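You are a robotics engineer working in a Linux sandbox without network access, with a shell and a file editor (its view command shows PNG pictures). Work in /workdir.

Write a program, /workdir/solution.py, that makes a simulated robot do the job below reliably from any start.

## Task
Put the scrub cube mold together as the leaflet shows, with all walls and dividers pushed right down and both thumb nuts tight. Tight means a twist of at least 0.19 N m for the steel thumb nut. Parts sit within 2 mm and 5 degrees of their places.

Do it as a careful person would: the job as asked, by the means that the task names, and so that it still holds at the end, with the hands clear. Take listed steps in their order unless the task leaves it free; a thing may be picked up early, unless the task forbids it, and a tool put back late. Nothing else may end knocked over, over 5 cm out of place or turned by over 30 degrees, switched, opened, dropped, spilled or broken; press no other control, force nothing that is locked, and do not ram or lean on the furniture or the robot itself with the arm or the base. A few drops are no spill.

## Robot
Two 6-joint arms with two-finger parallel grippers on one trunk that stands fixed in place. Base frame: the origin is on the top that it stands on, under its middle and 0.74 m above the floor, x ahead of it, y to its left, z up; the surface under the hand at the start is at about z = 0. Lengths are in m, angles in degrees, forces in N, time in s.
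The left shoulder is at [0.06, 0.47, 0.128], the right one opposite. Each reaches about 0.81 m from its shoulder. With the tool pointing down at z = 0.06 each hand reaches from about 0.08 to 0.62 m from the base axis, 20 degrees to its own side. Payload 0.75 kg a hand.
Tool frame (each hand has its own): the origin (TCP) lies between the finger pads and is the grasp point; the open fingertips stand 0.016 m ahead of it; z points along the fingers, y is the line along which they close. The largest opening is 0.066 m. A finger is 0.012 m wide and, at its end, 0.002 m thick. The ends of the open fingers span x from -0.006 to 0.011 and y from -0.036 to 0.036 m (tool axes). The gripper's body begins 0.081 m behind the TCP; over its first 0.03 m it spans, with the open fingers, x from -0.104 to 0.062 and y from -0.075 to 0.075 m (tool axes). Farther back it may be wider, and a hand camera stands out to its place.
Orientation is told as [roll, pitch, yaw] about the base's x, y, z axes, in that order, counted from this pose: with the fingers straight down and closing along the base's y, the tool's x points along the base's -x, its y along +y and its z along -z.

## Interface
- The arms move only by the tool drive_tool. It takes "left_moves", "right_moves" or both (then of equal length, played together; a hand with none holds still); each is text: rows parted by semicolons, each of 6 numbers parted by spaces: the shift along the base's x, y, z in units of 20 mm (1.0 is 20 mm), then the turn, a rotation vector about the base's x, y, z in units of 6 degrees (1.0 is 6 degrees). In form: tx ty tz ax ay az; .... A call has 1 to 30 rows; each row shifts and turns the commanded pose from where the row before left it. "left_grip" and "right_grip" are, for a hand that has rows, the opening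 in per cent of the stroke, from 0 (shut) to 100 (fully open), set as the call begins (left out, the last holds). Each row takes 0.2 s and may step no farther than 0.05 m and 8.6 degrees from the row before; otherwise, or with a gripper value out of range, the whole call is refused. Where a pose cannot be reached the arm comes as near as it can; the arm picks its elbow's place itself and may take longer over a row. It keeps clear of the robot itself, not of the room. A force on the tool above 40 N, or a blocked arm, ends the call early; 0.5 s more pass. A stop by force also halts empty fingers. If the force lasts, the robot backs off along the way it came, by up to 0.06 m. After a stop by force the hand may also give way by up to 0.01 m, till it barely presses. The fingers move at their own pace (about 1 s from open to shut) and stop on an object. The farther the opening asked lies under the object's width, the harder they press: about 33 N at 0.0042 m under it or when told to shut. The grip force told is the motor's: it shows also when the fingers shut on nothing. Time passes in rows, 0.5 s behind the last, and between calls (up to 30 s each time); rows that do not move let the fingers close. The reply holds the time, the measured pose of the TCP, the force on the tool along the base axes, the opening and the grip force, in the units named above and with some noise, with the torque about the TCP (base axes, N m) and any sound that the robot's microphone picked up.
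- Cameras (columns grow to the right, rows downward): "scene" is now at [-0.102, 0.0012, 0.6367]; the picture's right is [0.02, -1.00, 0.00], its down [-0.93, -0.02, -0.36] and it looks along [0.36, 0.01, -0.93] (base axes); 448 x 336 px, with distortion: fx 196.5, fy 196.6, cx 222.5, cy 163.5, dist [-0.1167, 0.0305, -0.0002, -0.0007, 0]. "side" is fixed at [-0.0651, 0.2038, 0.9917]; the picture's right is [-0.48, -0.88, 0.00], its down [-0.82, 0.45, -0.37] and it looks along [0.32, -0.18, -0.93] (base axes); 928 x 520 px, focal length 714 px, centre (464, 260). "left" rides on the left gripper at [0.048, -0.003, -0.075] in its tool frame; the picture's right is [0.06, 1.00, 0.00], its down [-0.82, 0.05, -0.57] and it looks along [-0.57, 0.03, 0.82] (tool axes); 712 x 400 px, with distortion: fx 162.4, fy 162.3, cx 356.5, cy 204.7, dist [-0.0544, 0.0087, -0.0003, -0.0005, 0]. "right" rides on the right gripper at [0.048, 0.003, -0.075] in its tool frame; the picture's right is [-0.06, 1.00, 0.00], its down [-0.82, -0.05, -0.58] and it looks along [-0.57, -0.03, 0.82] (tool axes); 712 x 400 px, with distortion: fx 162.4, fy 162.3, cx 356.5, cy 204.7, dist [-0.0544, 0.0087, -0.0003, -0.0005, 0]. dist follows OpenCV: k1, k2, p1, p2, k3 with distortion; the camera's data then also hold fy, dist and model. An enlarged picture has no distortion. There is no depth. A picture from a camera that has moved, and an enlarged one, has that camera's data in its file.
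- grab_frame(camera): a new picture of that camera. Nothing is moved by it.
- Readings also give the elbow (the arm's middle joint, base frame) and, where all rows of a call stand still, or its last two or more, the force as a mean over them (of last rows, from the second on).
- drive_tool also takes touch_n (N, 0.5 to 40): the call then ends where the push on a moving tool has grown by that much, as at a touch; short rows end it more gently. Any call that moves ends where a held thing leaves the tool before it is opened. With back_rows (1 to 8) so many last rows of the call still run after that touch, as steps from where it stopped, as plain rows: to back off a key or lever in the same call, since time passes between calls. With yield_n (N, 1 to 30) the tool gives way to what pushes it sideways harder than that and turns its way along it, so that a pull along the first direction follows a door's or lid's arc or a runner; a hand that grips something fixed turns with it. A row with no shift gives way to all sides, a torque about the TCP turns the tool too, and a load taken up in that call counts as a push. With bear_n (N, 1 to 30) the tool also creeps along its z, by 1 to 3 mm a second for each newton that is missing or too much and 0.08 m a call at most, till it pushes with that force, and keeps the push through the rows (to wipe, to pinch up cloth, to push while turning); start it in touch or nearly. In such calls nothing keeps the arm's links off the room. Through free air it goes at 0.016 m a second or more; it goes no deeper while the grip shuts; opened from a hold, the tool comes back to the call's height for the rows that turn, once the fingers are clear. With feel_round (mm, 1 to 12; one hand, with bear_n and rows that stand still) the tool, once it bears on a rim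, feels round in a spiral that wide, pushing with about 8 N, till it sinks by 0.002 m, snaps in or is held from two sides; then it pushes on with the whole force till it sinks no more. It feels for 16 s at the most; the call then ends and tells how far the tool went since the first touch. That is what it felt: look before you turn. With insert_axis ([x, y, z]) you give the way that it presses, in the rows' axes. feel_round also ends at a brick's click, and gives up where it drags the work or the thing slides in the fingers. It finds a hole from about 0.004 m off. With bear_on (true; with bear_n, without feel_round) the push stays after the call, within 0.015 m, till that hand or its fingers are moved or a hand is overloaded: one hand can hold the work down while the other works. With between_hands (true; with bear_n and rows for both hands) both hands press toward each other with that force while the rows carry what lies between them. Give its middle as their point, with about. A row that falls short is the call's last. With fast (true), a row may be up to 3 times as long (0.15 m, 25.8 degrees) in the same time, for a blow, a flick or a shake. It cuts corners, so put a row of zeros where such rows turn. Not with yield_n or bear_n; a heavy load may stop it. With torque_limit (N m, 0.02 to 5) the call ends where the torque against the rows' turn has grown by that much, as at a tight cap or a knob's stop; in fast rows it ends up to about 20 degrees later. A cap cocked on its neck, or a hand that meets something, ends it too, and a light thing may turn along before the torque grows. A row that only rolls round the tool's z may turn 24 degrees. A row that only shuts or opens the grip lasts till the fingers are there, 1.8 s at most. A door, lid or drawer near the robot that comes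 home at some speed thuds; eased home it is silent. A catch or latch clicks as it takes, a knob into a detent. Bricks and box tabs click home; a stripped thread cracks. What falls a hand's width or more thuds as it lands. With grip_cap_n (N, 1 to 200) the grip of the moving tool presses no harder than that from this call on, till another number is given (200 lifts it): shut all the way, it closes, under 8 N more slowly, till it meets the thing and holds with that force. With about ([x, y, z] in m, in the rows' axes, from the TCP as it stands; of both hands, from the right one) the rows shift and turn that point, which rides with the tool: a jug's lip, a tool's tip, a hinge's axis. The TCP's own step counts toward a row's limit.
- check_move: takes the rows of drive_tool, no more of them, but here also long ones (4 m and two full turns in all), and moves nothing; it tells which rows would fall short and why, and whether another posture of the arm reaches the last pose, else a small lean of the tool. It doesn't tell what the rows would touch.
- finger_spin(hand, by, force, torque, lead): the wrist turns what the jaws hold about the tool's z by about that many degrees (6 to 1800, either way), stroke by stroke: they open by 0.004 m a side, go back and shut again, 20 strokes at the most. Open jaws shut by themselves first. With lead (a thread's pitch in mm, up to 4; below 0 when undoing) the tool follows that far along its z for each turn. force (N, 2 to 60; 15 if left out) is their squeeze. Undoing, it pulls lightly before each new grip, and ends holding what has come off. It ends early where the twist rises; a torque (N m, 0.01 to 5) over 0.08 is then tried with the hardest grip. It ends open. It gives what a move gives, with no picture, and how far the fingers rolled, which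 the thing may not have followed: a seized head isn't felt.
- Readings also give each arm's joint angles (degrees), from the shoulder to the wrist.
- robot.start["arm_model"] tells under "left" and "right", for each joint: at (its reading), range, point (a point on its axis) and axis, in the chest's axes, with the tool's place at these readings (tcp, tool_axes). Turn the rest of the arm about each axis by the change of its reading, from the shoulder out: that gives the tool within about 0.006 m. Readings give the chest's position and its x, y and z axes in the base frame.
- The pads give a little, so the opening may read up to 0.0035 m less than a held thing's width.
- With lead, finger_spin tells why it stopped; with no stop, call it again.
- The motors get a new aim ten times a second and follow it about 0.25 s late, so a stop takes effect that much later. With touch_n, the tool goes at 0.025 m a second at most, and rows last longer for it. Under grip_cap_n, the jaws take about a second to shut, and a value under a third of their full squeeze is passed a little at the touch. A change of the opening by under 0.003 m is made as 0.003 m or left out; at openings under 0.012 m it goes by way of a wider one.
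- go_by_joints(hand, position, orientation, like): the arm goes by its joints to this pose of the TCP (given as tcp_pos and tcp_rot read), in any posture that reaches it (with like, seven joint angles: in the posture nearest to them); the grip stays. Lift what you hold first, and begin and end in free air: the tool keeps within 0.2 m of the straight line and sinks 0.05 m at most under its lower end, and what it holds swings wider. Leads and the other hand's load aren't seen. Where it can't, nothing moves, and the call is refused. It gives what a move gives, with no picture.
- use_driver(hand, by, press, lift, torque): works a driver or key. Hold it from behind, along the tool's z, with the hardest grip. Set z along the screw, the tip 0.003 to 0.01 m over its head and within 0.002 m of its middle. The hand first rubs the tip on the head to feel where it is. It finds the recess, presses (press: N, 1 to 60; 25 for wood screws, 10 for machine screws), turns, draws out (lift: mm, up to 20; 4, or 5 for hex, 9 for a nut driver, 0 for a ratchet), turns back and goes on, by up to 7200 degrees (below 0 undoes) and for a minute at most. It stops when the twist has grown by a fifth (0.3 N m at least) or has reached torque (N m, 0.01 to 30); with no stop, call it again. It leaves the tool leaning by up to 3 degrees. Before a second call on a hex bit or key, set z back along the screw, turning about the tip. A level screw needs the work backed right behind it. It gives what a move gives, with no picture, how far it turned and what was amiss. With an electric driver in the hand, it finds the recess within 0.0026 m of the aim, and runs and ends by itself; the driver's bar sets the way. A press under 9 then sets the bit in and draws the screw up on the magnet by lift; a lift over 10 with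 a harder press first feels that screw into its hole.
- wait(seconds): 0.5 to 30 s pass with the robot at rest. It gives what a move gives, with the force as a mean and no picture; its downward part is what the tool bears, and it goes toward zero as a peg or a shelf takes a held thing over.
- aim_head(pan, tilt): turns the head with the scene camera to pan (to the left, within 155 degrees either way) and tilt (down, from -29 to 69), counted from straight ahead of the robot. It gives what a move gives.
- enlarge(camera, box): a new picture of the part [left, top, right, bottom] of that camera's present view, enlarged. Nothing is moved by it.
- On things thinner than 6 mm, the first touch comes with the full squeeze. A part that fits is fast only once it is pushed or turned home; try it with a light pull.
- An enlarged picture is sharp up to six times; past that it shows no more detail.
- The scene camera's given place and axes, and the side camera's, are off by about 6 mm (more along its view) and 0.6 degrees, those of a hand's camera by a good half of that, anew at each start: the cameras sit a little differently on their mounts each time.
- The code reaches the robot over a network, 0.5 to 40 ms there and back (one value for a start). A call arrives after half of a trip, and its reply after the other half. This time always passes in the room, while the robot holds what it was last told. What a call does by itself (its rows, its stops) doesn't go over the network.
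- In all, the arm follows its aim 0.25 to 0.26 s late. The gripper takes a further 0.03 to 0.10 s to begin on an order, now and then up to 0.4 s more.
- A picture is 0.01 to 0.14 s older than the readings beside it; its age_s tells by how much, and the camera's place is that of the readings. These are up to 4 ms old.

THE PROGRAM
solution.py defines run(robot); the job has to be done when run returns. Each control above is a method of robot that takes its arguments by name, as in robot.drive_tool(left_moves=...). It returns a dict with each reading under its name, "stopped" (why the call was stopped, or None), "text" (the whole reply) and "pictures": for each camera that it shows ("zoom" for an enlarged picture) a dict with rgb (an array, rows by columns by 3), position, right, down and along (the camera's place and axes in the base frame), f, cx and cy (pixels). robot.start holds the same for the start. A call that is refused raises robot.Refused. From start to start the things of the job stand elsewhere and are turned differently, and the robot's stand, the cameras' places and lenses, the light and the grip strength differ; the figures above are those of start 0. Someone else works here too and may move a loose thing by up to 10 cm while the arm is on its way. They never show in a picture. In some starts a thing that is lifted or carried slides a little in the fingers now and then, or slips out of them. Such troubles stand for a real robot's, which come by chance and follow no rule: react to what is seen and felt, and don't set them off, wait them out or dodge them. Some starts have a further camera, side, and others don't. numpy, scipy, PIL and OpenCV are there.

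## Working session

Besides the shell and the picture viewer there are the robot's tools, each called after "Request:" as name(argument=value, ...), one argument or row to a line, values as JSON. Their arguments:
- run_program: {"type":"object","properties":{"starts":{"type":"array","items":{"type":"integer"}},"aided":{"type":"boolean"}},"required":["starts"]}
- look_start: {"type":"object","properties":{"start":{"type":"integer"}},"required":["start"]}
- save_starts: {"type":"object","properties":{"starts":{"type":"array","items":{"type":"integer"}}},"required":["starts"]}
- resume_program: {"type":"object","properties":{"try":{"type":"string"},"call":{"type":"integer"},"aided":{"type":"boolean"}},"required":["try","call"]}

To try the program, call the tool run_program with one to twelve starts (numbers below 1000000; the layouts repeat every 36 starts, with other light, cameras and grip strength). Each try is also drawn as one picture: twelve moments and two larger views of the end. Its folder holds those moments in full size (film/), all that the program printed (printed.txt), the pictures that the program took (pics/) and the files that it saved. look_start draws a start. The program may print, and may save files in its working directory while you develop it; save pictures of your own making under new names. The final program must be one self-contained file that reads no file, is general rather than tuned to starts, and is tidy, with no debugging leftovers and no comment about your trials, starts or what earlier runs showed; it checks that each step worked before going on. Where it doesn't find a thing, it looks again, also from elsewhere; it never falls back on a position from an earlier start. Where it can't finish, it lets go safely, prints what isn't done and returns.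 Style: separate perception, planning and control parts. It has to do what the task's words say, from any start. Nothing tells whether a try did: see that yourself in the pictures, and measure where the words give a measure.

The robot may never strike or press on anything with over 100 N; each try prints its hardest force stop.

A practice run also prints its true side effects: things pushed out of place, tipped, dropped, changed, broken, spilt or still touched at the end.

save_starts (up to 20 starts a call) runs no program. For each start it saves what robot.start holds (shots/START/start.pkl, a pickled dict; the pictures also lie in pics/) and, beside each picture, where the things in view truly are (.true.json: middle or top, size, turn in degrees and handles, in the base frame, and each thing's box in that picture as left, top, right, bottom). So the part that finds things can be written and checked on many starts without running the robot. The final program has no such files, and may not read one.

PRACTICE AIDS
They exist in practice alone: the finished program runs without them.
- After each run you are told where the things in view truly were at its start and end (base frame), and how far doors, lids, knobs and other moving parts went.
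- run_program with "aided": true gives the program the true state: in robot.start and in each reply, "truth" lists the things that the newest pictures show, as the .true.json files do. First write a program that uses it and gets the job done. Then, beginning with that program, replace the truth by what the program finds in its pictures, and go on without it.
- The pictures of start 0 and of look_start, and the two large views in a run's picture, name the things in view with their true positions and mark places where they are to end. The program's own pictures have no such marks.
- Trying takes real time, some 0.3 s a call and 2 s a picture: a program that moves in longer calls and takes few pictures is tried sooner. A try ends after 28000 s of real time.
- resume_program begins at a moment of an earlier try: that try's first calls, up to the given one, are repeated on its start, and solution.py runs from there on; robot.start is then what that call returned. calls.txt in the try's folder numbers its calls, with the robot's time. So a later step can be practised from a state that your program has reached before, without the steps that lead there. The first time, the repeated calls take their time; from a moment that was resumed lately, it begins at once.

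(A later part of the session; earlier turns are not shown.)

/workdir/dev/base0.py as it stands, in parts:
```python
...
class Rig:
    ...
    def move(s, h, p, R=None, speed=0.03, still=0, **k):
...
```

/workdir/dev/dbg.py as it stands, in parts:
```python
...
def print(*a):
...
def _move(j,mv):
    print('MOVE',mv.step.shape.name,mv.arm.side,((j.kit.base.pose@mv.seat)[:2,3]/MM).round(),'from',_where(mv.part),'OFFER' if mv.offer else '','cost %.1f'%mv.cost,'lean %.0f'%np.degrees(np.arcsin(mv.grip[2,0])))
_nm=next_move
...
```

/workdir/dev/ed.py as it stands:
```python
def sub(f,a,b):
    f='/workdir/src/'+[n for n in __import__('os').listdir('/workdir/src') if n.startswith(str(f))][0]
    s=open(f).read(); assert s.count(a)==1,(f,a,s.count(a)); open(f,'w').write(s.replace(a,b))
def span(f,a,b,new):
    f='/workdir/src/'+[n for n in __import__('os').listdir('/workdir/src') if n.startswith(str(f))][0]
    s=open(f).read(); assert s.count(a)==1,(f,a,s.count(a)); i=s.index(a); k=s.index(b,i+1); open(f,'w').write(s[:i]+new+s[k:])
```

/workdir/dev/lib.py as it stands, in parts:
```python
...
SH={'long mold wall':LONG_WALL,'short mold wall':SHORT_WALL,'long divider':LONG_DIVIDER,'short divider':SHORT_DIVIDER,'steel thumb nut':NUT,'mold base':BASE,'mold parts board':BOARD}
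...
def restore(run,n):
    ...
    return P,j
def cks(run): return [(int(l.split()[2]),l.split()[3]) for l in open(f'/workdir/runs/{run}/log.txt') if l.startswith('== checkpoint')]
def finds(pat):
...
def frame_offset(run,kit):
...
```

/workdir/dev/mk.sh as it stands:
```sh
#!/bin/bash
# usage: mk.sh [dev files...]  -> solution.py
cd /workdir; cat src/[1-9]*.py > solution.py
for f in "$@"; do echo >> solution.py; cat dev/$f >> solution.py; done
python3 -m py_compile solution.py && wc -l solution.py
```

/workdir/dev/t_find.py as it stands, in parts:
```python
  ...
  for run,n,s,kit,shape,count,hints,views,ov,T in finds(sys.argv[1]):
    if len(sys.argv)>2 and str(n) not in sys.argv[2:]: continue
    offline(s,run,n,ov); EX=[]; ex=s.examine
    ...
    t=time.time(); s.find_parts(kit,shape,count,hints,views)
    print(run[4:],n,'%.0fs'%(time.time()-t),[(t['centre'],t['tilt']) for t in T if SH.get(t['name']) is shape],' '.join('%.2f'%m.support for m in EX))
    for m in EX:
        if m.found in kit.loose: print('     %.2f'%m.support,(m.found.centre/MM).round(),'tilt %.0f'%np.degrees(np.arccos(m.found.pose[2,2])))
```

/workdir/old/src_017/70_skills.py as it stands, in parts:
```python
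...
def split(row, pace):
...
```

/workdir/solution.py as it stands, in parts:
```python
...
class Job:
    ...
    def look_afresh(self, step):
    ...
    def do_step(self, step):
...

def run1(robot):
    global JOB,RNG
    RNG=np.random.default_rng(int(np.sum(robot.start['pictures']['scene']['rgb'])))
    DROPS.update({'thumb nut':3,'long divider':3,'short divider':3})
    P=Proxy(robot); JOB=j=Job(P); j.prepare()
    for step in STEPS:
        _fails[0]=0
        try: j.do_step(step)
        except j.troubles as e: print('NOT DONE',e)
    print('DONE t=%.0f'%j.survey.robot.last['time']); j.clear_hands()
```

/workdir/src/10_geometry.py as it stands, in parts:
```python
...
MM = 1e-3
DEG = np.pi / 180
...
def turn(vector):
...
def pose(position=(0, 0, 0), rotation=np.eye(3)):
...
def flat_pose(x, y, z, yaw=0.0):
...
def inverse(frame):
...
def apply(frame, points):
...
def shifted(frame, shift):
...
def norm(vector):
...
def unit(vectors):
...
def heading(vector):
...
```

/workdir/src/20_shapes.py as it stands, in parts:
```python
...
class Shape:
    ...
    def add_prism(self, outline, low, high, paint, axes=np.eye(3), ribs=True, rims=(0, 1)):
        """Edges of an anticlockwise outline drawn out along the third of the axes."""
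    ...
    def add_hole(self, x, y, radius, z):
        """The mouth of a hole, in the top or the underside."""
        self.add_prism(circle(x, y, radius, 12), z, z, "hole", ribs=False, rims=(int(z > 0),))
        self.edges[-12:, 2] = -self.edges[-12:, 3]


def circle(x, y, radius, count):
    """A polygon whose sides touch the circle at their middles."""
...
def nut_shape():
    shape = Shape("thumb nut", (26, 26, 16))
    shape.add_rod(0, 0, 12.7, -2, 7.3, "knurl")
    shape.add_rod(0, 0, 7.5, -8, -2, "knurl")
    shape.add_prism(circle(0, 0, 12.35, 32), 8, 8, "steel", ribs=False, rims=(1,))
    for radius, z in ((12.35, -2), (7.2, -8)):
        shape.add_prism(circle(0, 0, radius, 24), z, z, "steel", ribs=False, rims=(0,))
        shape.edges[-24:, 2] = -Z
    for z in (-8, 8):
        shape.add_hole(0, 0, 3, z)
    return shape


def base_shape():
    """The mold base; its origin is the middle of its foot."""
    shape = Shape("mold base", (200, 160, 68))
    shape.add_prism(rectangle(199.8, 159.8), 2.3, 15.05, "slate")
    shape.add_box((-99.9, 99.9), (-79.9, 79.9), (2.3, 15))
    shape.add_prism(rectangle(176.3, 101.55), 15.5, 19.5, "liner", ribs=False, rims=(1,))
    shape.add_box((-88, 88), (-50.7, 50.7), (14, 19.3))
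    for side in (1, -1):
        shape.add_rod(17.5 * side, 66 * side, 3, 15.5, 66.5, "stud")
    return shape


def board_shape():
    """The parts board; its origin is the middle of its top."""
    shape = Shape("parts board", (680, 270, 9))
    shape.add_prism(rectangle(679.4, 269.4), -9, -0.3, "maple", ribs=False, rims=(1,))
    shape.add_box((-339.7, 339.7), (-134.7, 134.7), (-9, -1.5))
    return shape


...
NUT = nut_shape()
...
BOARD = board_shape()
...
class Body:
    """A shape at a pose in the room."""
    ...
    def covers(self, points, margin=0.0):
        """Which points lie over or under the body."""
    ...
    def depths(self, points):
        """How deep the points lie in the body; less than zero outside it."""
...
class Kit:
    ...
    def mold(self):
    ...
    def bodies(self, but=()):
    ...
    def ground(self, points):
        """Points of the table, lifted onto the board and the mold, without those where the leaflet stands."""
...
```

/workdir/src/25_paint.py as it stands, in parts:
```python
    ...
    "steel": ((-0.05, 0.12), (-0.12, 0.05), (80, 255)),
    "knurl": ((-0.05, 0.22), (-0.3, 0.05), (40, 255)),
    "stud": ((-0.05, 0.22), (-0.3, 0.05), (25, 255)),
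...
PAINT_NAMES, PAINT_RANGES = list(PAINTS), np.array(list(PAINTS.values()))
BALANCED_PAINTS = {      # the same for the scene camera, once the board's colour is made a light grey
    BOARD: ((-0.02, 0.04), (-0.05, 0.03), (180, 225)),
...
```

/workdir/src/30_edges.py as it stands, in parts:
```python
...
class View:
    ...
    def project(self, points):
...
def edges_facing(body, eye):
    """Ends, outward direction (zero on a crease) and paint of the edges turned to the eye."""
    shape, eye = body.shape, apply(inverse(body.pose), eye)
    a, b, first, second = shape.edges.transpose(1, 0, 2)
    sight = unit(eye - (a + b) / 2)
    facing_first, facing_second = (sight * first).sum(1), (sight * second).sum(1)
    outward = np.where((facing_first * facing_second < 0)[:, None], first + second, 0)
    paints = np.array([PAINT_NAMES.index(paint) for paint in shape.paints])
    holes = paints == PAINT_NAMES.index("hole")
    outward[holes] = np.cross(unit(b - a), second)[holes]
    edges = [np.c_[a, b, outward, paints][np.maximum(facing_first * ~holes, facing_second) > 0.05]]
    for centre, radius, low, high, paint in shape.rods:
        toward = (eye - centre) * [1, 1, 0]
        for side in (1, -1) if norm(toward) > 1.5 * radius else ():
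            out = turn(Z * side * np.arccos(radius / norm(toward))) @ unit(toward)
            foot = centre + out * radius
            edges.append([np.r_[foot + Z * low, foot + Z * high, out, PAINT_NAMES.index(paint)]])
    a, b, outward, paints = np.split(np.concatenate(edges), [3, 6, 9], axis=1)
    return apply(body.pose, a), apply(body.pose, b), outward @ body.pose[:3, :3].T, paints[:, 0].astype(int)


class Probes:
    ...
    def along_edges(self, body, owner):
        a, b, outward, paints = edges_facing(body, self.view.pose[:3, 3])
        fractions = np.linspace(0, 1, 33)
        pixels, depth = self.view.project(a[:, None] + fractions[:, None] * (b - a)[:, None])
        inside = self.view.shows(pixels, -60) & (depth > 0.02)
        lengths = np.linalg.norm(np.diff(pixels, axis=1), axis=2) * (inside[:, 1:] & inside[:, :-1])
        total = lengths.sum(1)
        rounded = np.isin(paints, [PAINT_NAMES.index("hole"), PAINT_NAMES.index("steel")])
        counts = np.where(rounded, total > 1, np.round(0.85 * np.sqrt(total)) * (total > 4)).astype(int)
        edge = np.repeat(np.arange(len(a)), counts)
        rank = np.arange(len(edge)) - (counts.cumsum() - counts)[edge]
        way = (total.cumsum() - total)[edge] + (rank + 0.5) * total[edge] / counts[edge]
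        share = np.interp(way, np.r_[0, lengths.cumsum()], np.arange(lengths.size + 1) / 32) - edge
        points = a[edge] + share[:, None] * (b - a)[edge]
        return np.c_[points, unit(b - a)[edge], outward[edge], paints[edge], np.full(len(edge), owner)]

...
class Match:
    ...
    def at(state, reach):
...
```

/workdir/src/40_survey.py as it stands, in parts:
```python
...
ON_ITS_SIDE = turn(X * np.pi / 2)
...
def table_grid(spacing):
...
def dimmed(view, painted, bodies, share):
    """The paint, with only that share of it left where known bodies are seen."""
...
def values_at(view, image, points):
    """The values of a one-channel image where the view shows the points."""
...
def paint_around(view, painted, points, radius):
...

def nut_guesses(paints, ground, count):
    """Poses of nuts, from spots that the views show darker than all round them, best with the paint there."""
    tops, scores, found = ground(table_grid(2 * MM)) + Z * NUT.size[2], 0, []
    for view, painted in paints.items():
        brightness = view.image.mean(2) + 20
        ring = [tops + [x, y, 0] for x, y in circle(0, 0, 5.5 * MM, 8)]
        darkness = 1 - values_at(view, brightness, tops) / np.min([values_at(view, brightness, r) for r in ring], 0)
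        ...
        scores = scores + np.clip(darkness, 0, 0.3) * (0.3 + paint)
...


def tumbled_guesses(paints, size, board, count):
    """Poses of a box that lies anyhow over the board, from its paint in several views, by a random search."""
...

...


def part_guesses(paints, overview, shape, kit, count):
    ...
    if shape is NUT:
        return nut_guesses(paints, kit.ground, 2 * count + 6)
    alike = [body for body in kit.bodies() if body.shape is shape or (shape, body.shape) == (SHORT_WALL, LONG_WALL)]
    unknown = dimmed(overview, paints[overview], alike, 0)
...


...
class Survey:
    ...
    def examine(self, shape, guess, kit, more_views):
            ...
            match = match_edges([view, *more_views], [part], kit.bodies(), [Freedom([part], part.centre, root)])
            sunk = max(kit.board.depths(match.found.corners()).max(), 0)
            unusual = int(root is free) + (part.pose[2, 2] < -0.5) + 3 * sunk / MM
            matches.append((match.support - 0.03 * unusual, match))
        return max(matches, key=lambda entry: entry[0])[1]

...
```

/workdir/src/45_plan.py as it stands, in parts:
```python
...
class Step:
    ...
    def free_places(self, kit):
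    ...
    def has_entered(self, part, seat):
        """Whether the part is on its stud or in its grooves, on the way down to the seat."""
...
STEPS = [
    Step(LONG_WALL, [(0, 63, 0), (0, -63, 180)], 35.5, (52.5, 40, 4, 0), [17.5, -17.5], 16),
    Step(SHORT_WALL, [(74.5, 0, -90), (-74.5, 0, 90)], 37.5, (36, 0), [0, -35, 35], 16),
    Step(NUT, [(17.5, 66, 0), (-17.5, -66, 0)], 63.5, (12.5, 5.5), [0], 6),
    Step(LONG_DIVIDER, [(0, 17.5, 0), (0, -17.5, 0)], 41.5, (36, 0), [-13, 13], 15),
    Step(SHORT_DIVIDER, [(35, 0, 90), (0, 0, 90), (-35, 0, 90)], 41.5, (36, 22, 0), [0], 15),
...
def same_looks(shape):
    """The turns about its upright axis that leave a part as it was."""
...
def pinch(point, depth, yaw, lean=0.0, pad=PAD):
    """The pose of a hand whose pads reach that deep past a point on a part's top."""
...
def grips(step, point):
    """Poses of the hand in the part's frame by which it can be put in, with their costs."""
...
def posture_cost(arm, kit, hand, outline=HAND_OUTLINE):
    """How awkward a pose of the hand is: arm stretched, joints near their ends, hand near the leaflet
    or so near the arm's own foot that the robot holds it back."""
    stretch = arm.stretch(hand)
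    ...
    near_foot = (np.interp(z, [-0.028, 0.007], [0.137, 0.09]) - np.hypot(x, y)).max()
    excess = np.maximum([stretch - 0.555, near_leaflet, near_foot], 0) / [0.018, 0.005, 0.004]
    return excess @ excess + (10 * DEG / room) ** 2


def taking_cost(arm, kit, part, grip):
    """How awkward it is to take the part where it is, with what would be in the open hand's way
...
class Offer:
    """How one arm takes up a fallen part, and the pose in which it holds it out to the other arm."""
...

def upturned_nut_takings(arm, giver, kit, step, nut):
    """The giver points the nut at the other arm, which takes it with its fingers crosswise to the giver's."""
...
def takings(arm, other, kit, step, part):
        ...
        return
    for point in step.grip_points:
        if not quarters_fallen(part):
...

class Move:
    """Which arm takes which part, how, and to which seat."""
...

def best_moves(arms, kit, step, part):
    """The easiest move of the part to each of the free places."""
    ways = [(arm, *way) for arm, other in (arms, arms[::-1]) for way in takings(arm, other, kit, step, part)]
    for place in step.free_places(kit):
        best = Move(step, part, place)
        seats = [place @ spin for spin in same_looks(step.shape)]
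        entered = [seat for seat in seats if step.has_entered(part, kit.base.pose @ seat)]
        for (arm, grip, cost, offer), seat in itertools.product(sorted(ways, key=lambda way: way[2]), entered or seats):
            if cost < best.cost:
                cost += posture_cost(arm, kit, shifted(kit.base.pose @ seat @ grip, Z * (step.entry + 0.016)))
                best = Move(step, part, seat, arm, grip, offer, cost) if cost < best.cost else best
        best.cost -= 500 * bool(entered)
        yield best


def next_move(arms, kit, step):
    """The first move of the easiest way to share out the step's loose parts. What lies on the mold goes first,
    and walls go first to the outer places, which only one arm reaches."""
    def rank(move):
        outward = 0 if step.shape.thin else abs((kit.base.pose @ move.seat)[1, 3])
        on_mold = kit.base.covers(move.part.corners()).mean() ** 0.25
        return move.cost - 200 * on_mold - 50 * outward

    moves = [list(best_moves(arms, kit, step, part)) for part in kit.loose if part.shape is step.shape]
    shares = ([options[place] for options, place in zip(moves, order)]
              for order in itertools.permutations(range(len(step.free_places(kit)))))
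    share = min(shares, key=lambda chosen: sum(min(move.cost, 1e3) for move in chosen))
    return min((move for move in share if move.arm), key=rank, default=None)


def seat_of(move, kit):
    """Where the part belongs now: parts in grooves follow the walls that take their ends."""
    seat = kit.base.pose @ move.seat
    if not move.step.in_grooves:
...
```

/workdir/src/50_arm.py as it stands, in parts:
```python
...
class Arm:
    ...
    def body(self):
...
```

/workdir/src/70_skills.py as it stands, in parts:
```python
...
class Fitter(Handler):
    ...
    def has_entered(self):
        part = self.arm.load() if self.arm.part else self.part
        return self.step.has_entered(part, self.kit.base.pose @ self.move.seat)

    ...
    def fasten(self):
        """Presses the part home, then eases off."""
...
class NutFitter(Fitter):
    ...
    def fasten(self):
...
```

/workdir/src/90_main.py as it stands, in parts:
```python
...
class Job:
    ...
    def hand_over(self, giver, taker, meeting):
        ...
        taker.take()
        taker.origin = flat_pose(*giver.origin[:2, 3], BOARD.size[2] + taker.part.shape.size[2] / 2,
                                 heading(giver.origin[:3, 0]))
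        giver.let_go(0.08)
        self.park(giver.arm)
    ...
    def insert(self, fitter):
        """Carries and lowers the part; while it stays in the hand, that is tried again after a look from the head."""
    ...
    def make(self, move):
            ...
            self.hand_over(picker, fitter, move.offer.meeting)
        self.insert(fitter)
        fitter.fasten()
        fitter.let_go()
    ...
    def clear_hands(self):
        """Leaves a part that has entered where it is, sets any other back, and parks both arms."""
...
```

```bash
cd /workdir; cat > /tmp/t9.py <<'E'
__name__='x'
exec(open('/workdir/dev/t_find.py').read())
seen=set()
for pat in ('034','035'):
  for run,n,s,kit,shape,count,hints,views,ov,T in finds(pat):
    if shape is not NUT: continue
    off=frame_offset(run,kit); TT=[t for t in T if SH.get(t['name']) is NUT and t['centre'][2]<.03 and (run,tuple(np.round(t['centre'],2))) not in seen]
    if not TT: continue
    seen|={(run,tuple(np.round(t['centre'],2))) for t in TT}
    pts=kit.ground(table_grid(2*MM))+Z*.013; known=[b for b in kit.bodies() if b.shape is not NUT or b in kit.placed]
    S=[]
    for v in [ov,*views]:
        size=int(.022*v.f/v.project(kit.base.centre)[1])
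        c=np.sqrt(np.maximum(cv2.cornerMinEigenVal(np.log(v.image.mean(2)+20),5),0))
        S.append(paint_around(v,dimmed(v,np.minimum(c,.02),known,0.2),pts,.006))
    sc=np.sort(S,axis=0)[:2].sum(0); P=[]
    for k in range(8):
        p=pts[sc.argmax()]; P.append((p,sc.max())); sc[np.linalg.norm(pts-p,axis=1)<.03]=0
    for t in TT:
        d=[norm((p-t['centre']-off)[:2]) for p,_ in P]; print(run,n,t['tilt'],'rank',np.argmin(d),'err %.0f'%(min(d)/MM),' '.join('%.1f'%(1e3*q) for _,q in P))
E
python3 /tmp/t9.py
```

```text
034_start50 302 180 rank 0 err 2 37.7 36.7 36.6 36.1 35.2 33.4 33.0 32.4
034_start51 305 0 rank 1 err 3 37.1 36.8 34.9 34.6 32.7 32.4 32.2 31.5
034_start51 305 0 rank 3 err 4 37.1 36.8 34.9 34.6 32.7 32.4 32.2 31.5
034_start55 302 0 rank 0 err 3 37.3 35.6 35.3 33.6 33.5 32.8 32.6 31.9
034_start55 302 180 rank 7 err 5 37.3 35.6 35.3 33.6 33.5 32.8 32.6 31.9
034_start56 320 180 rank 0 err 4 38.3 35.7 34.6 34.5 34.1 33.4 32.9 32.7
034_start56 320 0 rank 0 err 69 38.3 35.7 34.6 34.5 34.1 33.4 32.9 32.7
034_start57 302 0 rank 1 err 4 38.0 36.3 36.1 34.1 34.0 33.4 33.1 32.2
034_start60 301 180 rank 1 err 4 38.0 36.0 34.8 33.5 32.8 32.4 31.4 31.4
034_start60 301 180 rank 1 err 32 38.0 36.0 34.8 33.5 32.8 32.4 31.4 31.4
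035_start50 310 180 rank 0 err 11 39.8 37.8 36.4 36.3 35.8 35.7 35.6 34.7
035_start50 310 0 rank 1 err 6 39.8 37.8 36.4 36.3 35.8 35.7 35.6 34.7
035_start50 345 180 rank 1 err 3 39.3 37.3 36.1 35.9 35.9 35.7 35.5 34.5
035_start51 305 0 rank 0 err 4 36.7 36.5 35.3 32.0 31.9 31.7 31.7 31.6
035_start55 300 0 rank 1 err 3 36.5 36.4 36.1 35.1 34.3 33.0 33.0 32.1
035_start55 300 0 rank 0 err 4 36.5 36.4 36.1 35.1 34.3 33.0 33.0 32.1
035_start55 374 180 rank 4 err 212 36.4 35.4 34.8 33.8 33.1 33.0 33.0 32.6
035_start56 301 90 rank 7 err 13 37.8 36.0 35.4 34.7 33.9 33.8 33.3 32.7
035_start56 301 0 rank 0 err 4 37.8 36.0 35.4 34.7 33.9 33.8 33.3 32.7
035_start56 342 0 rank 5 err 251 34.9 34.5 34.4 34.3 33.5 33.4 32.9 32.3
035_start57 288 0 rank 0 err 2 38.0 37.8 37.8 36.3 35.4 34.8 33.4 32.8
035_start57 288 0 rank 1 err 9 38.0 37.8 37.8 36.3 35.4 34.8 33.4 32.8
035_start57 323 90 rank 0 err 2 38.8 37.3 37.3 36.6 36.2 35.2 34.7 34.7
035_start60 308 0 rank 1 err 2 37.7 37.1 36.7 34.9 33.8 32.8 32.5 31.2
035_start60 308 0 rank 2 err 3 37.7 37.1 36.7 34.9 33.8 32.8 32.5 31.2
035_start60 343 0 rank 1 err 5 37.0 37.0 36.9 34.3 34.3 33.4 32.2 32.0
035_start60 382 180 rank 2 err 5 37.6 36.7 36.0 35.3 33.6 32.9 31.6 31.5
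035_start60 421 0 rank 1 err 110 37.8 36.0 34.2 33.5 33.4 32.4 31.4 31.0
```

View /workdir/start0/pics/000_side.png

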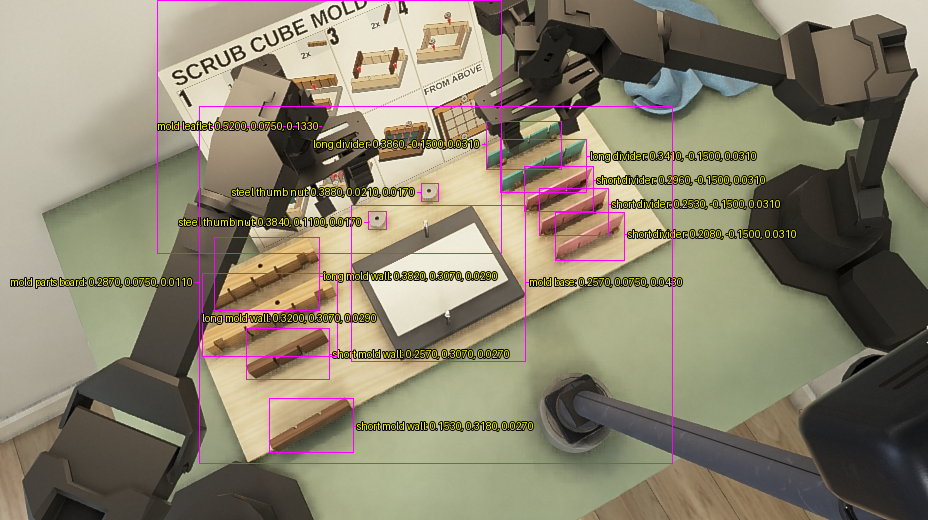

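```bash
cd /workdir; cat > /tmp/t9.py <<'E'
__name__='x'
exec(open('/workdir/dev/t_find.py').read())
seen=set(); R={}
for pat in ('034','035'):
  for run,n,s,kit,shape,count,hints,views,ov,T in finds(pat):
    if shape is not NUT: continue
    off=frame_offset(run,kit); TT=[t for t in T if SH.get(t['name']) is NUT and t['centre'][2]<.04 and (run,tuple(np.round(t['centre'],2))) not in seen]
    if not TT: continue
    seen|={(run,tuple(np.round(t['centre'],2))) for t in TT}
    pts=kit.ground(table_grid(2*MM))+Z*.013; pts=pts[kit.board.covers(pts,.04)]; known=[b for b in kit.bodies() if b.shape is not NUT or b in kit.placed]
    for cap,mode,dim in itertools.product((.02,.04,.08),('min2','sum'),(.2,.5)):
        S=[]
        for v in [ov,*views]:
            c=np.sqrt(np.maximum(cv2.cornerMinEigenVal(np.log(v.image.mean(2)+20),5),0))
            S.append(paint_around(v,dimmed(v,np.minimum(c,cap),known,dim),pts,.006))
        sc=np.sort(S,axis=0)[:2 if mode=='min2' else 3].sum(0); P=[]
        for k in range(8):
            p=pts[sc.argmax()]; P.append((p,sc.max())); sc[np.linalg.norm(pts-p,axis=1)<.025]=0
        for t in TT:
            d=[norm((p-t['centre']-off)[:2]) for p,_ in P]; R.setdefault((cap,mode,dim),[]).append(('%d'%np.argmin(d) if min(d)<.011 else '-')+('r' if t['tilt']==90 else ''))
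for k,v in R.items(): print(k,' '.join(v))
E
python3 /tmp/t9.py
```

```text
(0.02, 'min2', 0.2) 0 - 0 1 0 6 0 - 0 0 - - 1 1 0 - - 1 0 - - -r 0 - 0 1 0r - 0 1 0 1 -
(0.02, 'min2', 0.5) 0 - 0 1 0 3 0 - 0 0 - - 1 1 0 - - 1 0 - - 4r 0 - 1 0 0r - 0 1 1 1 -
(0.02, 'sum', 0.2) 0 - 0 1 0 6 0 - 0 0 - - 1 1 0 - - 0 1 - - -r 0 - 0 1 0r - 0 1 0 1 -
(0.02, 'sum', 0.5) 0 - 0 1 0 5 0 - 0 0 - - 1 1 0 - - 0 1 - - 3r 0 - 0 1 0r - 0 1 0 1 -
(0.04, 'min2', 0.2) 0 - 0 1 0 1 0 - 0 0 6 0 1 1 0 - - 0 1 - - -r 0 - 0 1 0r - 1 0 0 0 -
(0.04, 'min2', 0.5) 0 - 0 1 0 1 0 - 0 0 2 0 1 1 0 - - 0 1 - 4 1r 0 4 0 1 0r - 1 0 0 0 2
(0.04, 'sum', 0.2) 0 - 0 1 0 1 0 7 0 0 3 0 1 1 0 - - 0 1 - 5 1r 0 6 0 1 0r - 1 0 0 0 3
(0.04, 'sum', 0.5) 0 - 0 1 0 1 0 2 0 0 2 0 1 1 0 - - 0 1 - 1 1r 0 2 0 1 0r - 1 0 0 0 2
(0.08, 'min2', 0.2) 0 - 0 1 1 0 0 3 0 0 2 0 1 1 0 - - 0 1 - 1 1r 0 1 0 1 0r - 1 0 0 0 2
(0.08, 'min2', 0.5) 0 - 0 1 1 0 0 6 0 0 1 0 1 1 0 - - 0 1 - 2 0r 1 2 0 1 0r - 1 0 0 0 1
(0.08, 'sum', 0.2) 0 - 0 1 0 1 0 1 0 0 1 0 1 1 0 - - 0 1 - 1 0r 1 1 0 1 0r - 1 0 0 0 2
(0.08, 'sum', 0.5) 0 - 0 1 1 0 0 1 0 0 1 0 1 1 0 - - 0 1 - 1 0r 1 1 0 1 0r - 1 0 0 0 1
```

```bash
cd /workdir; cat > /tmp/e.py <<'E'
exec(open('/workdir/dev/ed.py').read())
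sub(20,'''    for radius, z in ((12.35, -2), (7.2, -8)):
        shape.add_prism(circle(0, 0, radius, 24), z, z, "steel", ribs=False, rims=(0,))
        shape.edges[-24:, 2] = -Z
''','''    shape.add_prism(circle(0, 0, 12.35, 24), -2, -2, "steel", ribs=False, rims=(0,))
    shape.add_prism(circle(0, 0, 7.2, 24), -8, -8, "steel", ribs=False, rims=(0,))
''')
sub(20,'''        self.edges[-12:, 2] = -self.edges[-12:, 3]
''','')
sub(25,'BALANCED_PAINTS = {','''ROUND_RIMS = [PAINT_NAMES.index("hole"), PAINT_NAMES.index("steel")]      # these show only with their flat face
BALANCED_PAINTS = {''')
sub(30,'np.maximum(facing_first * ~holes, facing_second) > 0.05]]','in_sight]]')
sub(30,'''    edges = [np.c_[a, b, outward''','''    in_sight = np.maximum(facing_first * ~np.isin(paints, ROUND_RIMS), facing_second) > 0.05
    edges = [np.c_[a, b, outward''')
sub(30,'''rounded = np.isin(paints, [PAINT_NAMES.index("hole"), PAINT_NAMES.index("steel")])''','rounded = np.isin(paints, ROUND_RIMS)')
sub(40,'''            sunk = max(kit.board.depths(match.found.corners()).max(), 0)
            unusual = int(root is free) + (part.pose[2, 2] < -0.5) + 3 * sunk / MM
''','''            sunk = max(body.depths(match.found.corners()).max() for body in [kit.board, *kit.mold()])
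            unusual = int(root is free) + (part.pose[2, 2] < -0.5) + 3 * max(sunk / MM - 1, 0)
''')
span(40,'def nut_guesses(','def tumbled_guesses(','''def best_spots(points, scores, count):
    """The points with the highest scores, a nut's width apart."""
    for _ in range(count):
        spot = points[scores.argmax()]
        scores = scores * (np.linalg.norm(points - spot, axis=1) > 0.022)
        yield spot


def nut_guesses(paints, kit, count):
    """Poses of nuts, from spots that the views show darker than all round them, best with the paint there."""
    tops, scores = kit.ground(table_grid(2 * MM)) + Z * NUT.size[2], 0
    for view, painted in paints.items():
        brightness = view.image.mean(2) + 20
        ring = [tops + [x, y, 0] for x, y in circle(0, 0, 5.5 * MM, 8)]
        darkness = 1 - values_at(view, brightness, tops) / np.min([values_at(view, brightness, r) for r in ring], 0)
        paint = np.sort([values_at(view, painted, r) for r in ring], axis=0)[:3].mean(0)
        scores = scores + np.clip(darkness, 0, 0.3) * (0.3 + paint)
    return [pose(top - Z * NUT.size[2] / 2) for top in best_spots(tops, scores, count)]


def rolled_nut_guesses(views, kit, count):
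    """Poses of nuts on their rims, from spots where the views show many corners."""
    centres, scores = kit.ground(table_grid(2 * MM)) + Z * NUT.size[0] / 2, 0
    for view in views:
        corners = np.sqrt(np.clip(cv2.cornerMinEigenVal(np.log(view.image.mean(2) + 20), 5), 0, 0.08 ** 2))
        scores = scores + paint_around(view, dimmed(view, corners, kit.bodies(), 0.5), centres, 0.006)
    spots = best_spots(centres, scores * kit.board.covers(centres, 0.06), count)
    return [pose(spot, turn(Z * yaw * DEG) @ ON_ITS_SIDE) for spot in spots for yaw in range(0, 180, 20)]


''')
sub(40,'''        return nut_guesses(paints, kit.ground, 2 * count + 6)
''','''        rolled = rolled_nut_guesses(paints, kit, count + 1) if len(paints) > 1 else []
        return rolled + nut_guesses(paints, kit, 2 * count + 6)
''')
E
python3 /tmp/e.py; sed -i "s/    if len(sys.argv)>2 and str(n) not in sys.argv\[2:\]: continue/    if len(sys.argv)>2 and str(n) not in sys.argv[2:] and shape.name not in sys.argv[2:]: continue/; s/,' '.join('%.2f'%m.support for m in EX))/,' '.join('%.2f'%v for v in sorted(m.support for m in EX)[::-1][:6]))/; s/print('     %.2f'%m.support,(m.found.centre\/MM).round(),'tilt %.0f'%np.degrees(np.arccos(m.found.pose\[2,2\])))/print('     %.2f'%m.support,((m.found.centre-frame_offset(run,kit))\/MM).round(),'tilt %.0f'%np.degrees(np.arccos(np.clip(m.found.pose[2,2],-1,1))),'yaw %.0f'%(heading(m.found.pose[:3,0])\/DEG),m.count)/" dev/t_find.py
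(python3 dev/t_find.py 034 > /tmp/o1 &  python3 dev/t_find.py 035 301 305 323 339 340 374 408 427 504 > /tmp/o2; wait); cat /tmp/o1 /tmp/o2 | cut -c1-170
```

```text
start50 302 23s [([0.389, 0.06, 0.017], 180), ([0.219, 0.097, 0.037], 0)] 0.96 0.92 0.72 0.72 0.70 0.67
     0.96 [389.  58.  17.] tilt 180 yaw 0 162
     0.92 [220.  97.  37.] tilt 0 yaw 0 92
start51 305 21s [([0.414, 0.006, 0.017], 0), ([0.426, 0.196, 0.017], 0)] 0.97 0.94 0.64 0.63 0.59 0.59
     0.97 [426. 195.  17.] tilt 0 yaw 0 114
     0.94 [415.   6.  17.] tilt 0 yaw 0 126
start55 302 19s [([0.375, -0.049, 0.017], 0), ([0.368, 0.085, 0.017], 180)] 0.97 0.90 0.70 0.67 0.66 0.66
     0.90 [369.  85.  17.] tilt 180 yaw 0 138
     0.97 [375. -49.  17.] tilt 0 yaw -0 113
start56 320 16s [([0.402, 0.041, 0.017], 180), ([0.357, 0.088, 0.017], 0)] 1.00 0.94 0.73 0.68 0.67 0.66
     0.94 [402.  41.  17.] tilt 180 yaw -0 162
     1.00 [357.  88.  17.] tilt 0 yaw -0 90
start57 302 16s [([0.375, 0.042, 0.017], 0), ([0.328, 0.104, 0.073], 0)] 0.99 0.99 0.67 0.61 0.60 0.55
     0.99 [327. 103.  73.] tilt 0 yaw -0 123
     0.99 [376.  42.  17.] tilt 0 yaw -0 120
start60 301 18s [([0.433, 0.13, 0.017], 180), ([0.403, 0.123, 0.017], 180)] 0.95 0.91 0.70 0.70 0.70 0.69
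     0.91 [433. 129.  17.] tilt 180 yaw 0 155
     0.95 [403. 122.  16.] tilt 180 yaw -0 94
start51 305 22s [([0.434, 0.09, 0.017], 0), ([0.289, 0.145, 0.037], 180)] 0.97 0.97 0.84 0.58 0.56 0.55
     0.97 [434.  89.  17.] tilt 0 yaw -0 127
     0.84 [288. 144.  32.] tilt 0 yaw 0 94
start51 340 25s [([0.434, 0.09, 0.017], 0), ([0.27, 0.146, 0.037], 180)] 0.98 0.98 0.66 0.58 0.57 0.57
     0.98 [434.  89.  17.] tilt 0 yaw -0 127
start55 339 16s [([0.114, 0.074, 0.008], 0), ([0.245, 0.112, 0.037], 0)] 0.98 0.97 0.93 0.73 0.69 0.69
     0.98 [114.  74.   7.] tilt 0 yaw -0 126
     0.93 [245. 112.  37.] tilt 0 yaw -0 88
start55 374 18s [([0.114, 0.074, 0.008], 0), ([0.354, 0.07, 0.017], 180)] 0.99 0.97 0.94 0.71 0.69 0.68
     0.99 [114.  74.   7.] tilt 0 yaw -0 125
     0.94 [355.  70.  17.] tilt 180 yaw 0 85
start56 301 20s [([0.143, 0.245, 0.013], 90), ([0.384, 0.11, 0.017], 0)] 0.98 0.98 0.79 0.71 0.66 0.65
     0.98 [384. 110.  17.] tilt 0 yaw 0 123
     0.79 [142. 244.  13.] tilt 90 yaw 75 107
start56 427 18s [([0.143, 0.245, 0.013], 90), ([0.323, 0.108, 0.073], 0)] 0.98 0.80 0.75 0.74 0.73 0.69
     0.80 [144. 236.  15.] tilt 90 yaw 51 60
     0.98 [323. 108.  73.] tilt 0 yaw -0 121
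start57 323 17s [([0.403, 0.04, 0.022], 90), ([0.382, 0.113, 0.017], 0)] 0.99 0.99 0.73 0.71 0.64 0.63
     0.73 [403.  41.  23.] tilt 90 yaw 92 137
     0.99 [382. 113.  17.] tilt 0 yaw -0 124
start57 408 20s [([0.403, 0.04, 0.022], 90), ([0.233, 0.096, 0.037], 180)] 0.79 0.74 0.73 0.59 0.54 0.54
     0.74 [403.  41.  23.] tilt 91 yaw 93 137
     0.79 [233.  95.  37.] tilt 180 yaw 0 138
start57 504 19s [([0.403, 0.04, 0.022], 90), ([0.191, 0.092, 0.073], 180)] 0.84 0.83 0.82 0.82 0.82 0.72
     0.84 [191.  91.  73.] tilt 179 yaw 1 166
     0.72 [403.  41.  23.] tilt 90 yaw 93 137
```

```bash
cd /workdir; cat > /tmp/e.py <<'E'
exec(open('/workdir/dev/ed.py').read())
sub(20,'(-50.7, 50.7), (14, 19.3))','(-50.7, 50.7), (2.3, 19.3))')
sub(20,'(-134.7, 134.7), (-9, -1.5))','(-134.7, 134.7), (-20, -1.5))')
sub(25,'''    "knurl":''','''    "mirror": ((-0.1, 0.3), (-0.45, 0.05), (25, 255)),      # steel that does not face the ceiling
    "knurl":''')
sub(25,'''ROUND_RIMS = [PAINT_NAMES.index("hole"), PAINT_NAMES.index("steel")]      # these show only with their flat face
''','''HOLE, STEEL, MIRROR = ROUND_RIMS = [PAINT_NAMES.index(paint) for paint in ("hole", "steel", "mirror")]
''')
sub(30,'''    holes = paints == PAINT_NAMES.index("hole")
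    outward[holes] = np.cross(unit(b - a), second)[holes]
''','''    paints[(paints == STEEL) & (second @ body.pose[2, :3] < 0.8)] = MIRROR
    outward[paints == HOLE] = np.cross(unit(b - a), second)[paints == HOLE]
''')
E
python3 /tmp/e.py
(python3 dev/t_find.py 035_start57 323 408 504 > /tmp/o1 &  (python3 dev/t_find.py 035_start56 301 427; python3 dev/t_find.py 035_start51 305 340) > /tmp/o2; wait); cat /tmp/o1 /tmp/o2 | cut -c1-170
```

```text
start57 323 17s [([0.403, 0.04, 0.022], 90), ([0.382, 0.113, 0.017], 0)] 0.99 0.99 0.94 0.93 0.78 0.76
     0.94 [404.  41.  22.] tilt 90 yaw 93 113
     0.99 [382. 113.  17.] tilt 0 yaw -0 124
start57 408 22s [([0.403, 0.04, 0.022], 90), ([0.233, 0.096, 0.037], 180)] 0.93 0.92 0.79 0.75 0.71 0.70
     0.93 [403.  40.  23.] tilt 91 yaw 88 140
     0.79 [233.  95.  37.] tilt 180 yaw 0 138
start57 504 16s [([0.403, 0.04, 0.022], 90), ([0.191, 0.092, 0.073], 180)] 0.90 0.88 0.84 0.83 0.82 0.82
     0.84 [191.  91.  73.] tilt 179 yaw 1 166
     0.90 [403.  41.  22.] tilt 90 yaw 95 105
start56 301 17s [([0.143, 0.245, 0.013], 90), ([0.384, 0.11, 0.017], 0)] 0.98 0.98 0.81 0.77 0.77 0.75
     0.98 [384. 110.  17.] tilt 0 yaw 0 123
     0.81 [142. 244.  13.] tilt 90 yaw 76 107
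start56 427 18s [([0.143, 0.245, 0.013], 90), ([0.323, 0.108, 0.073], 0)] 0.98 0.83 0.78 0.77 0.76 0.76
     0.83 [145. 237.  15.] tilt 91 yaw 52 64
     0.98 [323. 108.  73.] tilt 0 yaw -0 121
start51 305 19s [([0.434, 0.09, 0.017], 0), ([0.289, 0.145, 0.037], 180)] 0.97 0.97 0.79 0.76 0.67 0.66
     0.97 [434.  89.  17.] tilt 0 yaw -0 127
     0.79 [289. 144.  37.] tilt 180 yaw -0 131
start51 340 17s [([0.434, 0.09, 0.017], 0), ([0.27, 0.146, 0.037], 180)] 0.98 0.98 0.75 0.68 0.67 0.66
     0.98 [434.  89.  17.] tilt 0 yaw -0 127
```

```bash
cd /workdir; cat > /tmp/e.py <<'E'
exec(open('/workdir/dev/ed.py').read())
sub(20,'-2, -2, "steel"','-2, -2, "mirror"')
span(45,'def upturned_nut_takings(','    for point in step.grip_points:','''def nut_offer(giver, kit, nut):
    """The giver pinches a fallen nut from beside or below its rim."""
    best = Offer()
    for spin, angle, yaw in itertools.product(same_looks(NUT), range(90, 181, 15), (90, -90)):
        half_way = pose(rotation=turn(-X * giver.sign * angle * DEG / 2))
        grip = spin @ half_way @ half_way @ pinch(np.zeros(3), 2.5 * MM, yaw * DEG)
        meeting = pose((0.26, 0, 0.25)) @ inverse(spin @ half_way)
        slant = norm((nut.pose @ grip)[:3, 2] + Z)
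        if slant < 20 * DEG:
            cost = taking_cost(giver, kit, nut, grip) + posture_cost(giver, kit, meeting @ grip)
            cost += 2 * slant + (1 - grip[2, 0]) * (1 - grip[2, 2])
            best = Offer(grip, meeting, cost) if cost < best.cost else best
    return best


def takings(arm, other, kit, step, part):
    """The ways in which the arm can come to hold the part: grip, cost and the other arm's offer if one is needed."""
    if part.shape is NUT and part.pose[2, 2] < 0.7:
        offer = nut_offer(other, kit, part)
        for grip, _ in grips(step, step.grip_points[0]):
            if offer.cost < np.inf and abs(grip[:3, 1] @ offer.grip[:3, 1]) < 0.1:
                yield grip, offer.cost + posture_cost(arm, kit, offer.meeting @ grip), offer
        return
''')
span(45,'class Move:','def best_moves(','''def spare_place(arm, kit, part, grip):
    """A free place on the table, in front of the board and in reach of both arms, to stand the part on."""
    def cost(at):
        return taking_cost(arm, kit, Body(part.shape, at), grip) + abs(at[1, 3] - 0.05) * 10 + sum(
            Body(part.shape, at).covers(body.corners(), 0.01).sum() for body in kit.bodies(but=[part]))

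    middle = apply(inverse(kit.board.pose), X * 0.12)[0]
    y, z = -BOARD.size[1] / 2 - 0.03, part.shape.size[2] / 2 - BOARD.size[2]
    return min((kit.board.pose @ flat_pose(middle + x, y, z, yaw)
                for x in (-0.1, -0.05, 0, 0.05) for yaw in (0, np.pi)), key=cost)


class Move:
    """Which arm takes which part, how, and to which seat. Without a seat, the part is only stood up."""

    def __init__(self, step, part, seat, arm=None, grip=None, offer=None, cost=np.inf):
        self.step, self.part, self.seat = step, part, seat
        self.arm, self.grip, self.offer, self.cost = arm, grip, offer, cost


''')
span(45,'def best_moves(','def seat_of(','''def best_moves(arms, kit, step, part):
    """The easiest move of the part to each of the free places."""
    ways = [(arm, *way) for arm, other in (arms, arms[::-1]) for way in takings(arm, other, kit, step, part)]
    ways.sort(key=lambda way: way[2])
    stood_up = [Move(step, part, None, arm, grip, offer, cost + 8) for arm, grip, cost, offer in ways if offer]
    for place in step.free_places(kit):
        best = stood_up[0] if stood_up else Move(step, part, place)
        seats = [place @ spin for spin in same_looks(step.shape)]
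        entered = [seat for seat in seats if step.has_entered(part, kit.base.pose @ seat)]
        for (arm, grip, cost, offer), seat in itertools.product(ways, entered or seats):
            if cost < best.cost:
                cost += posture_cost(arm, kit, shifted(kit.base.pose @ seat @ grip, Z * (step.entry + 0.016)))
                best = Move(step, part, seat, arm, grip, offer, cost) if cost < best.cost else best
        best.cost -= 500 * bool(entered)
        yield best


def next_move(arms, kit, step):
    """The first move of the easiest way to share out the step's loose parts. What lies on the mold goes first,
    and walls go first to the outer places, which only one arm reaches."""
    def rank(move):
        outward = 0 if step.shape.thin or move.seat is None else abs((kit.base.pose @ move.seat)[1, 3])
        on_mold = kit.base.covers(move.part.corners()).mean() ** 0.25
        return move.cost - 200 * on_mold - 50 * outward

    moves = [list(best_moves(arms, kit, step, part)) for part in kit.loose if part.shape is step.shape]
    shares = ([options[place] for options, place in zip(moves, order)]
              for order in itertools.permutations(range(len(step.free_places(kit)))))
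    share = min(shares, key=lambda chosen: sum(min(move.cost, 1e3) for move in chosen))
    return min((move for move in share if move.cost < np.inf), key=rank, default=None)


''')
sub(45,'''    """How awkward a pose of the hand is: arm stretched, joints near their ends, hand near the leaflet
    or so near the arm's own foot that the robot holds it back."""''','''    """How awkward a pose of the hand is: arm stretched, joints near their ends, hand near the leaflet
    or so near the arm's own foot or the head's post that the robot holds it back."""''')
sub(45,'''    excess = np.maximum([stretch - 0.555, near_leaflet, near_foot], 0) / [0.018, 0.005, 0.004]
''','''    near_post = 0.06 - np.linalg.norm(apply(hand, outline)[:, :2], axis=1).min()
    excess = np.maximum([stretch - 0.555, near_leaflet, near_foot, near_post], 0) / [0.018, 0.005, 0.004, 0.015]
''')
sub(70,'''        return self.step.has_entered(part, self.kit.base.pose @ self.move.seat)''','''        return self.move.seat is not None and self.step.has_entered(part, self.kit.base.pose @ self.move.seat)''')
sub(90,'''        taker.origin = flat_pose(*giver.origin[:2, 3], BOARD.size[2] + taker.part.shape.size[2] / 2,
                                 heading(giver.origin[:3, 0]))
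''','''        taker.origin = spare_place(taker.arm, self.kit, taker.part, taker.grip)
''')
sub(90,'''        self.insert(fitter)
        fitter.fasten()''','''        if move.seat is None:
            self.clear_hands()
            return
        self.insert(fitter)
        fitter.fasten()''')
E
python3 /tmp/e.py; sed -i "s/((j.kit.base.pose@mv.seat)\[:2,3\]\/MM).round(),/'[stand up]' if mv.seat is None else ((j.kit.base.pose@mv.seat)[:2,3]\/MM).round(),/" dev/dbg.py
cat > /tmp/t8.py <<'E'
exec(open('/workdir/dev/lib.py').read())
for run,n in (('035_start50',358),('035_start55',515),('035_start60',543),('035_start51',509)):
    P,j=restore(run,n); kit=j.kit; t=time.time()
    m=next_move(j.arms,kit,STEPS[2]); print(run,'%.1fs'%(time.time()-t),m and (m.arm.side,m.seat is None,m.cost,m.part.centre,spare_place(m.arm,kit,m.part,m.grip)[:3,3]/MM))
E
python3 /tmp/t8.py; grep -h "== checkpoint.*afresh" runs/035_start57/log.txt | head -3;  grep -h "== checkpoint.*afresh" runs/035_start56/log.txt | head -5
```

```text
035_start50 1.3s ('right', True, np.float64(8.14648240569341), array([0.4 , 0.16, 0.02]), array([125.23,  49.95,   8.  ]))
035_start55 0.6s ('right', True, np.float64(8.74377677759024), array([0.35, 0.07, 0.02]), array([121.37,  50.  ,   8.  ]))
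035_start60 0.6s ('right', True, np.float64(8.150835599016728), array([0.43, 0.22, 0.02]), array([174.91,  49.7 ,   8.  ]))
035_start51 0.5s ('right', True, np.float64(15.010751946155732), array([0.26, 0.16, 0.04]), array([162.63,  50.05,   8.  ]))
== checkpoint 283 afresh t=221
== checkpoint 318 afresh t=250
== checkpoint 401 afresh t=298
== checkpoint 296 afresh t=230
== checkpoint 337 afresh t=260
== checkpoint 420 afresh t=304
== checkpoint 551 afresh t=445
== checkpoint 599 afresh t=458
```

```bash
cd /workdir; cat > dev/res.sh <<'E'
#!/bin/bash
# res.sh run:ck:laststep ...  -> solution.py that resumes any of these checkpoints
cd /workdir; python3 - "$@" <<'P'
import sys
C=[]
for a in sys.argv[1:]:
    run,ck,last=a.split(':'); run=run.replace('_','_start')
    l=[l for l in open(f'/workdir/runs/{run}/log.txt') if l.startswith('== checkpoint %s '%ck)][-1]
    C.append((float(l.split('t=')[-1]),run,int(ck),l.split()[3],[int(c) for c in last]))
open('/workdir/dev/e33.py','w').write('''def run1(robot):
    global JOB
    _,run,ck,tag,steps=min(%r,key=lambda c:abs(c[0]-robot.start['time']))
    P,j=restore(robot,run,ck); JOB=j
    if tag=='clear': j.clear_hands()
    if tag in('afresh','clear'): j.look_afresh(STEPS[steps[0]])
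    try:
        for k in steps: j.do_step(STEPS[k])
        print('DONE t=%%.0f'%%P.last['time'])
    except j.troubles as e: print('NOT DONE',e)
    j.clear_hands()
'''%C)
P
dev/mk.sh dbg.py drop.py e33.py
E
chmod +x dev/res.sh; dev/res.sh 035_50:358:2 035_57:318:2
```

```text
2262 solution.py
```

Request:
resume_program(
  try="035_start50",
  call=358,
  aided=true,
)

```text
start 50: the program ran to its end; ended at 399 s after 209 calls; force stops 0; side effects: none; picture: runs/036_start50/film.png
truly, at the start (base frame, m): long mold wall middle [0.382, 0.307, 0.029], turned -90.0 degrees; short mold wall middle [0.257, 0.307, 0.027], turned -90.0 degrees; long divider middle [0.341, -0.15, 0.031], turned -90.0 degrees; long mold wall middle [0.32, 0.307, 0.029], turned -90.0 degrees; short mold wall middle [0.164, 0.302, 0.027], turned -134.0 degrees; long divider middle [0.386, -0.15, 0.031], turned -90.0 degrees; short divider middle [0.208, -0.15, 0.031], turned -90.0 degrees; short divider middle [0.253, -0.15, 0.031], turned -90.0 degrees; short divider middle [0.296, -0.15, 0.031], turned -90.0 degrees; steel thumb nut middle [0.389, 0.053, 0.017], turned -167.0 degrees; steel thumb nut middle [0.397, 0.118, 0.017], turned 93.0 degrees; mold base middle [0.257, 0.075, 0.043], turned -90.0 degrees; mold parts board middle [0.287, 0.075, 0.011], turned -90.0 degrees; mold leaflet middle [0.528, 0.049, 0.133], turned -91.0 degrees
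truly, at the end (base frame, m): long mold wall middle [0.194, 0.075, 0.045], turned 90.0 degrees; short mold wall middle [0.257, 0.001, 0.047], turned -180.0 degrees; long divider middle [0.342, -0.15, 0.031], turned -90.0 degrees; long mold wall middle [0.32, 0.075, 0.045], turned -90.0 degrees; short mold wall middle [0.256, 0.149, 0.047], turned 0.0 degrees; long divider middle [0.387, -0.15, 0.031], turned -90.0 degrees; short divider middle [0.208, -0.15, 0.031], turned -90.0 degrees; short divider middle [0.253, -0.15, 0.031], turned -90.0 degrees; short divider middle [0.296, -0.15, 0.031], turned -90.0 degrees; steel thumb nut middle [0.421, 0.086, 0.017], turned 84.0 degrees; steel thumb nut middle [0.164, 0.075, 0.019], turned 81.0 degrees
```

Request:
resume_program(
  try="035_start57",
  call=318,
  aided=true,
)

```text
start 57: the program ran to its end; ended at 642 s after 374 calls; force stops 0; side effects: none; picture: runs/037_start57/film.png
truly, at the start (base frame, m): long mold wall middle [0.382, 0.307, 0.029], turned -90.0 degrees; short mold wall middle [0.255, 0.263, 0.027], turned 73.0 degrees; long divider middle [0.341, -0.15, 0.031], turned -90.0 degrees; long mold wall middle [0.32, 0.307, 0.029], turned -90.0 degrees; short mold wall middle [0.068, 0.162, 0.018], turned -118.0 degrees; long divider middle [0.386, -0.15, 0.031], turned -90.0 degrees; short divider middle [0.208, -0.15, 0.031], turned -90.0 degrees; short divider middle [0.253, -0.15, 0.031], turned -90.0 degrees; short divider middle [0.296, -0.15, 0.031], turned -90.0 degrees; steel thumb nut middle [0.384, 0.04, 0.017], turned 0.0 degrees; steel thumb nut middle [0.384, 0.11, 0.017], turned 0.0 degrees; mold leaflet middle [0.529, 0.076, 0.133], turned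 -90.0 degrees; mold base middle [0.257, 0.075, 0.043], turned -90.0 degrees; mold parts board middle [0.287, 0.075, 0.011], turned -90.0 degrees
truly, at the end (base frame, m): long mold wall middle [0.193, 0.075, 0.045], turned 89.0 degrees; short mold wall middle [0.257, 0.15, 0.047], turned 0.0 degrees; long divider middle [0.341, -0.15, 0.031], turned -90.0 degrees; long mold wall middle [0.32, 0.075, 0.045], turned -90.0 degrees; short mold wall middle [0.256, 0.0, 0.047], turned 180.0 degrees; long divider middle [0.386, -0.15, 0.031], turned -90.0 degrees; short divider middle [0.208, -0.15, 0.031], turned -90.0 degrees; short divider middle [0.253, -0.15, 0.031], turned -90.0 degrees; short divider middle [0.296, -0.15, 0.031], turned -90.0 degrees; steel thumb nut middle [0.191, 0.093, 0.073], turned -72.0 degrees; steel thumb nut middle [0.323, 0.058, 0.073], turned -11.0 degrees
```

```bash
cd /workdir; python3 dev/dsum.py 036 | cut -c1-700;  python3 dev/dsum.py 037 | cut -c1-700
```

```text
036_start50 F0.91(r-180 p-0 z17 e3) F0.91(r180 p0 z17 e5) M*8 flip M0 @436 the thumb nut is not seen on its stud. F0.90(r-180 p-0 z17 e4) F0.75(r-0 p0 z17 e2) M2 @494 the thumb nut is not where it was. F0.89(r-180 p-0 z17 e4) F0.75(r-0 p0 z17 e2) M6 @555 the thumb nut is not where it was. @562 NOT DONE too many troubles
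037_start57 F0.99(r0 p-0 z17 e10) F0.93(r-90 p0 z22 e11) M0 OK M*7 @504 the thumb nut is not where it was. F0.95(r-90 p-0 z24 e10) M*8 M0 OK @611 DONE t=636
```

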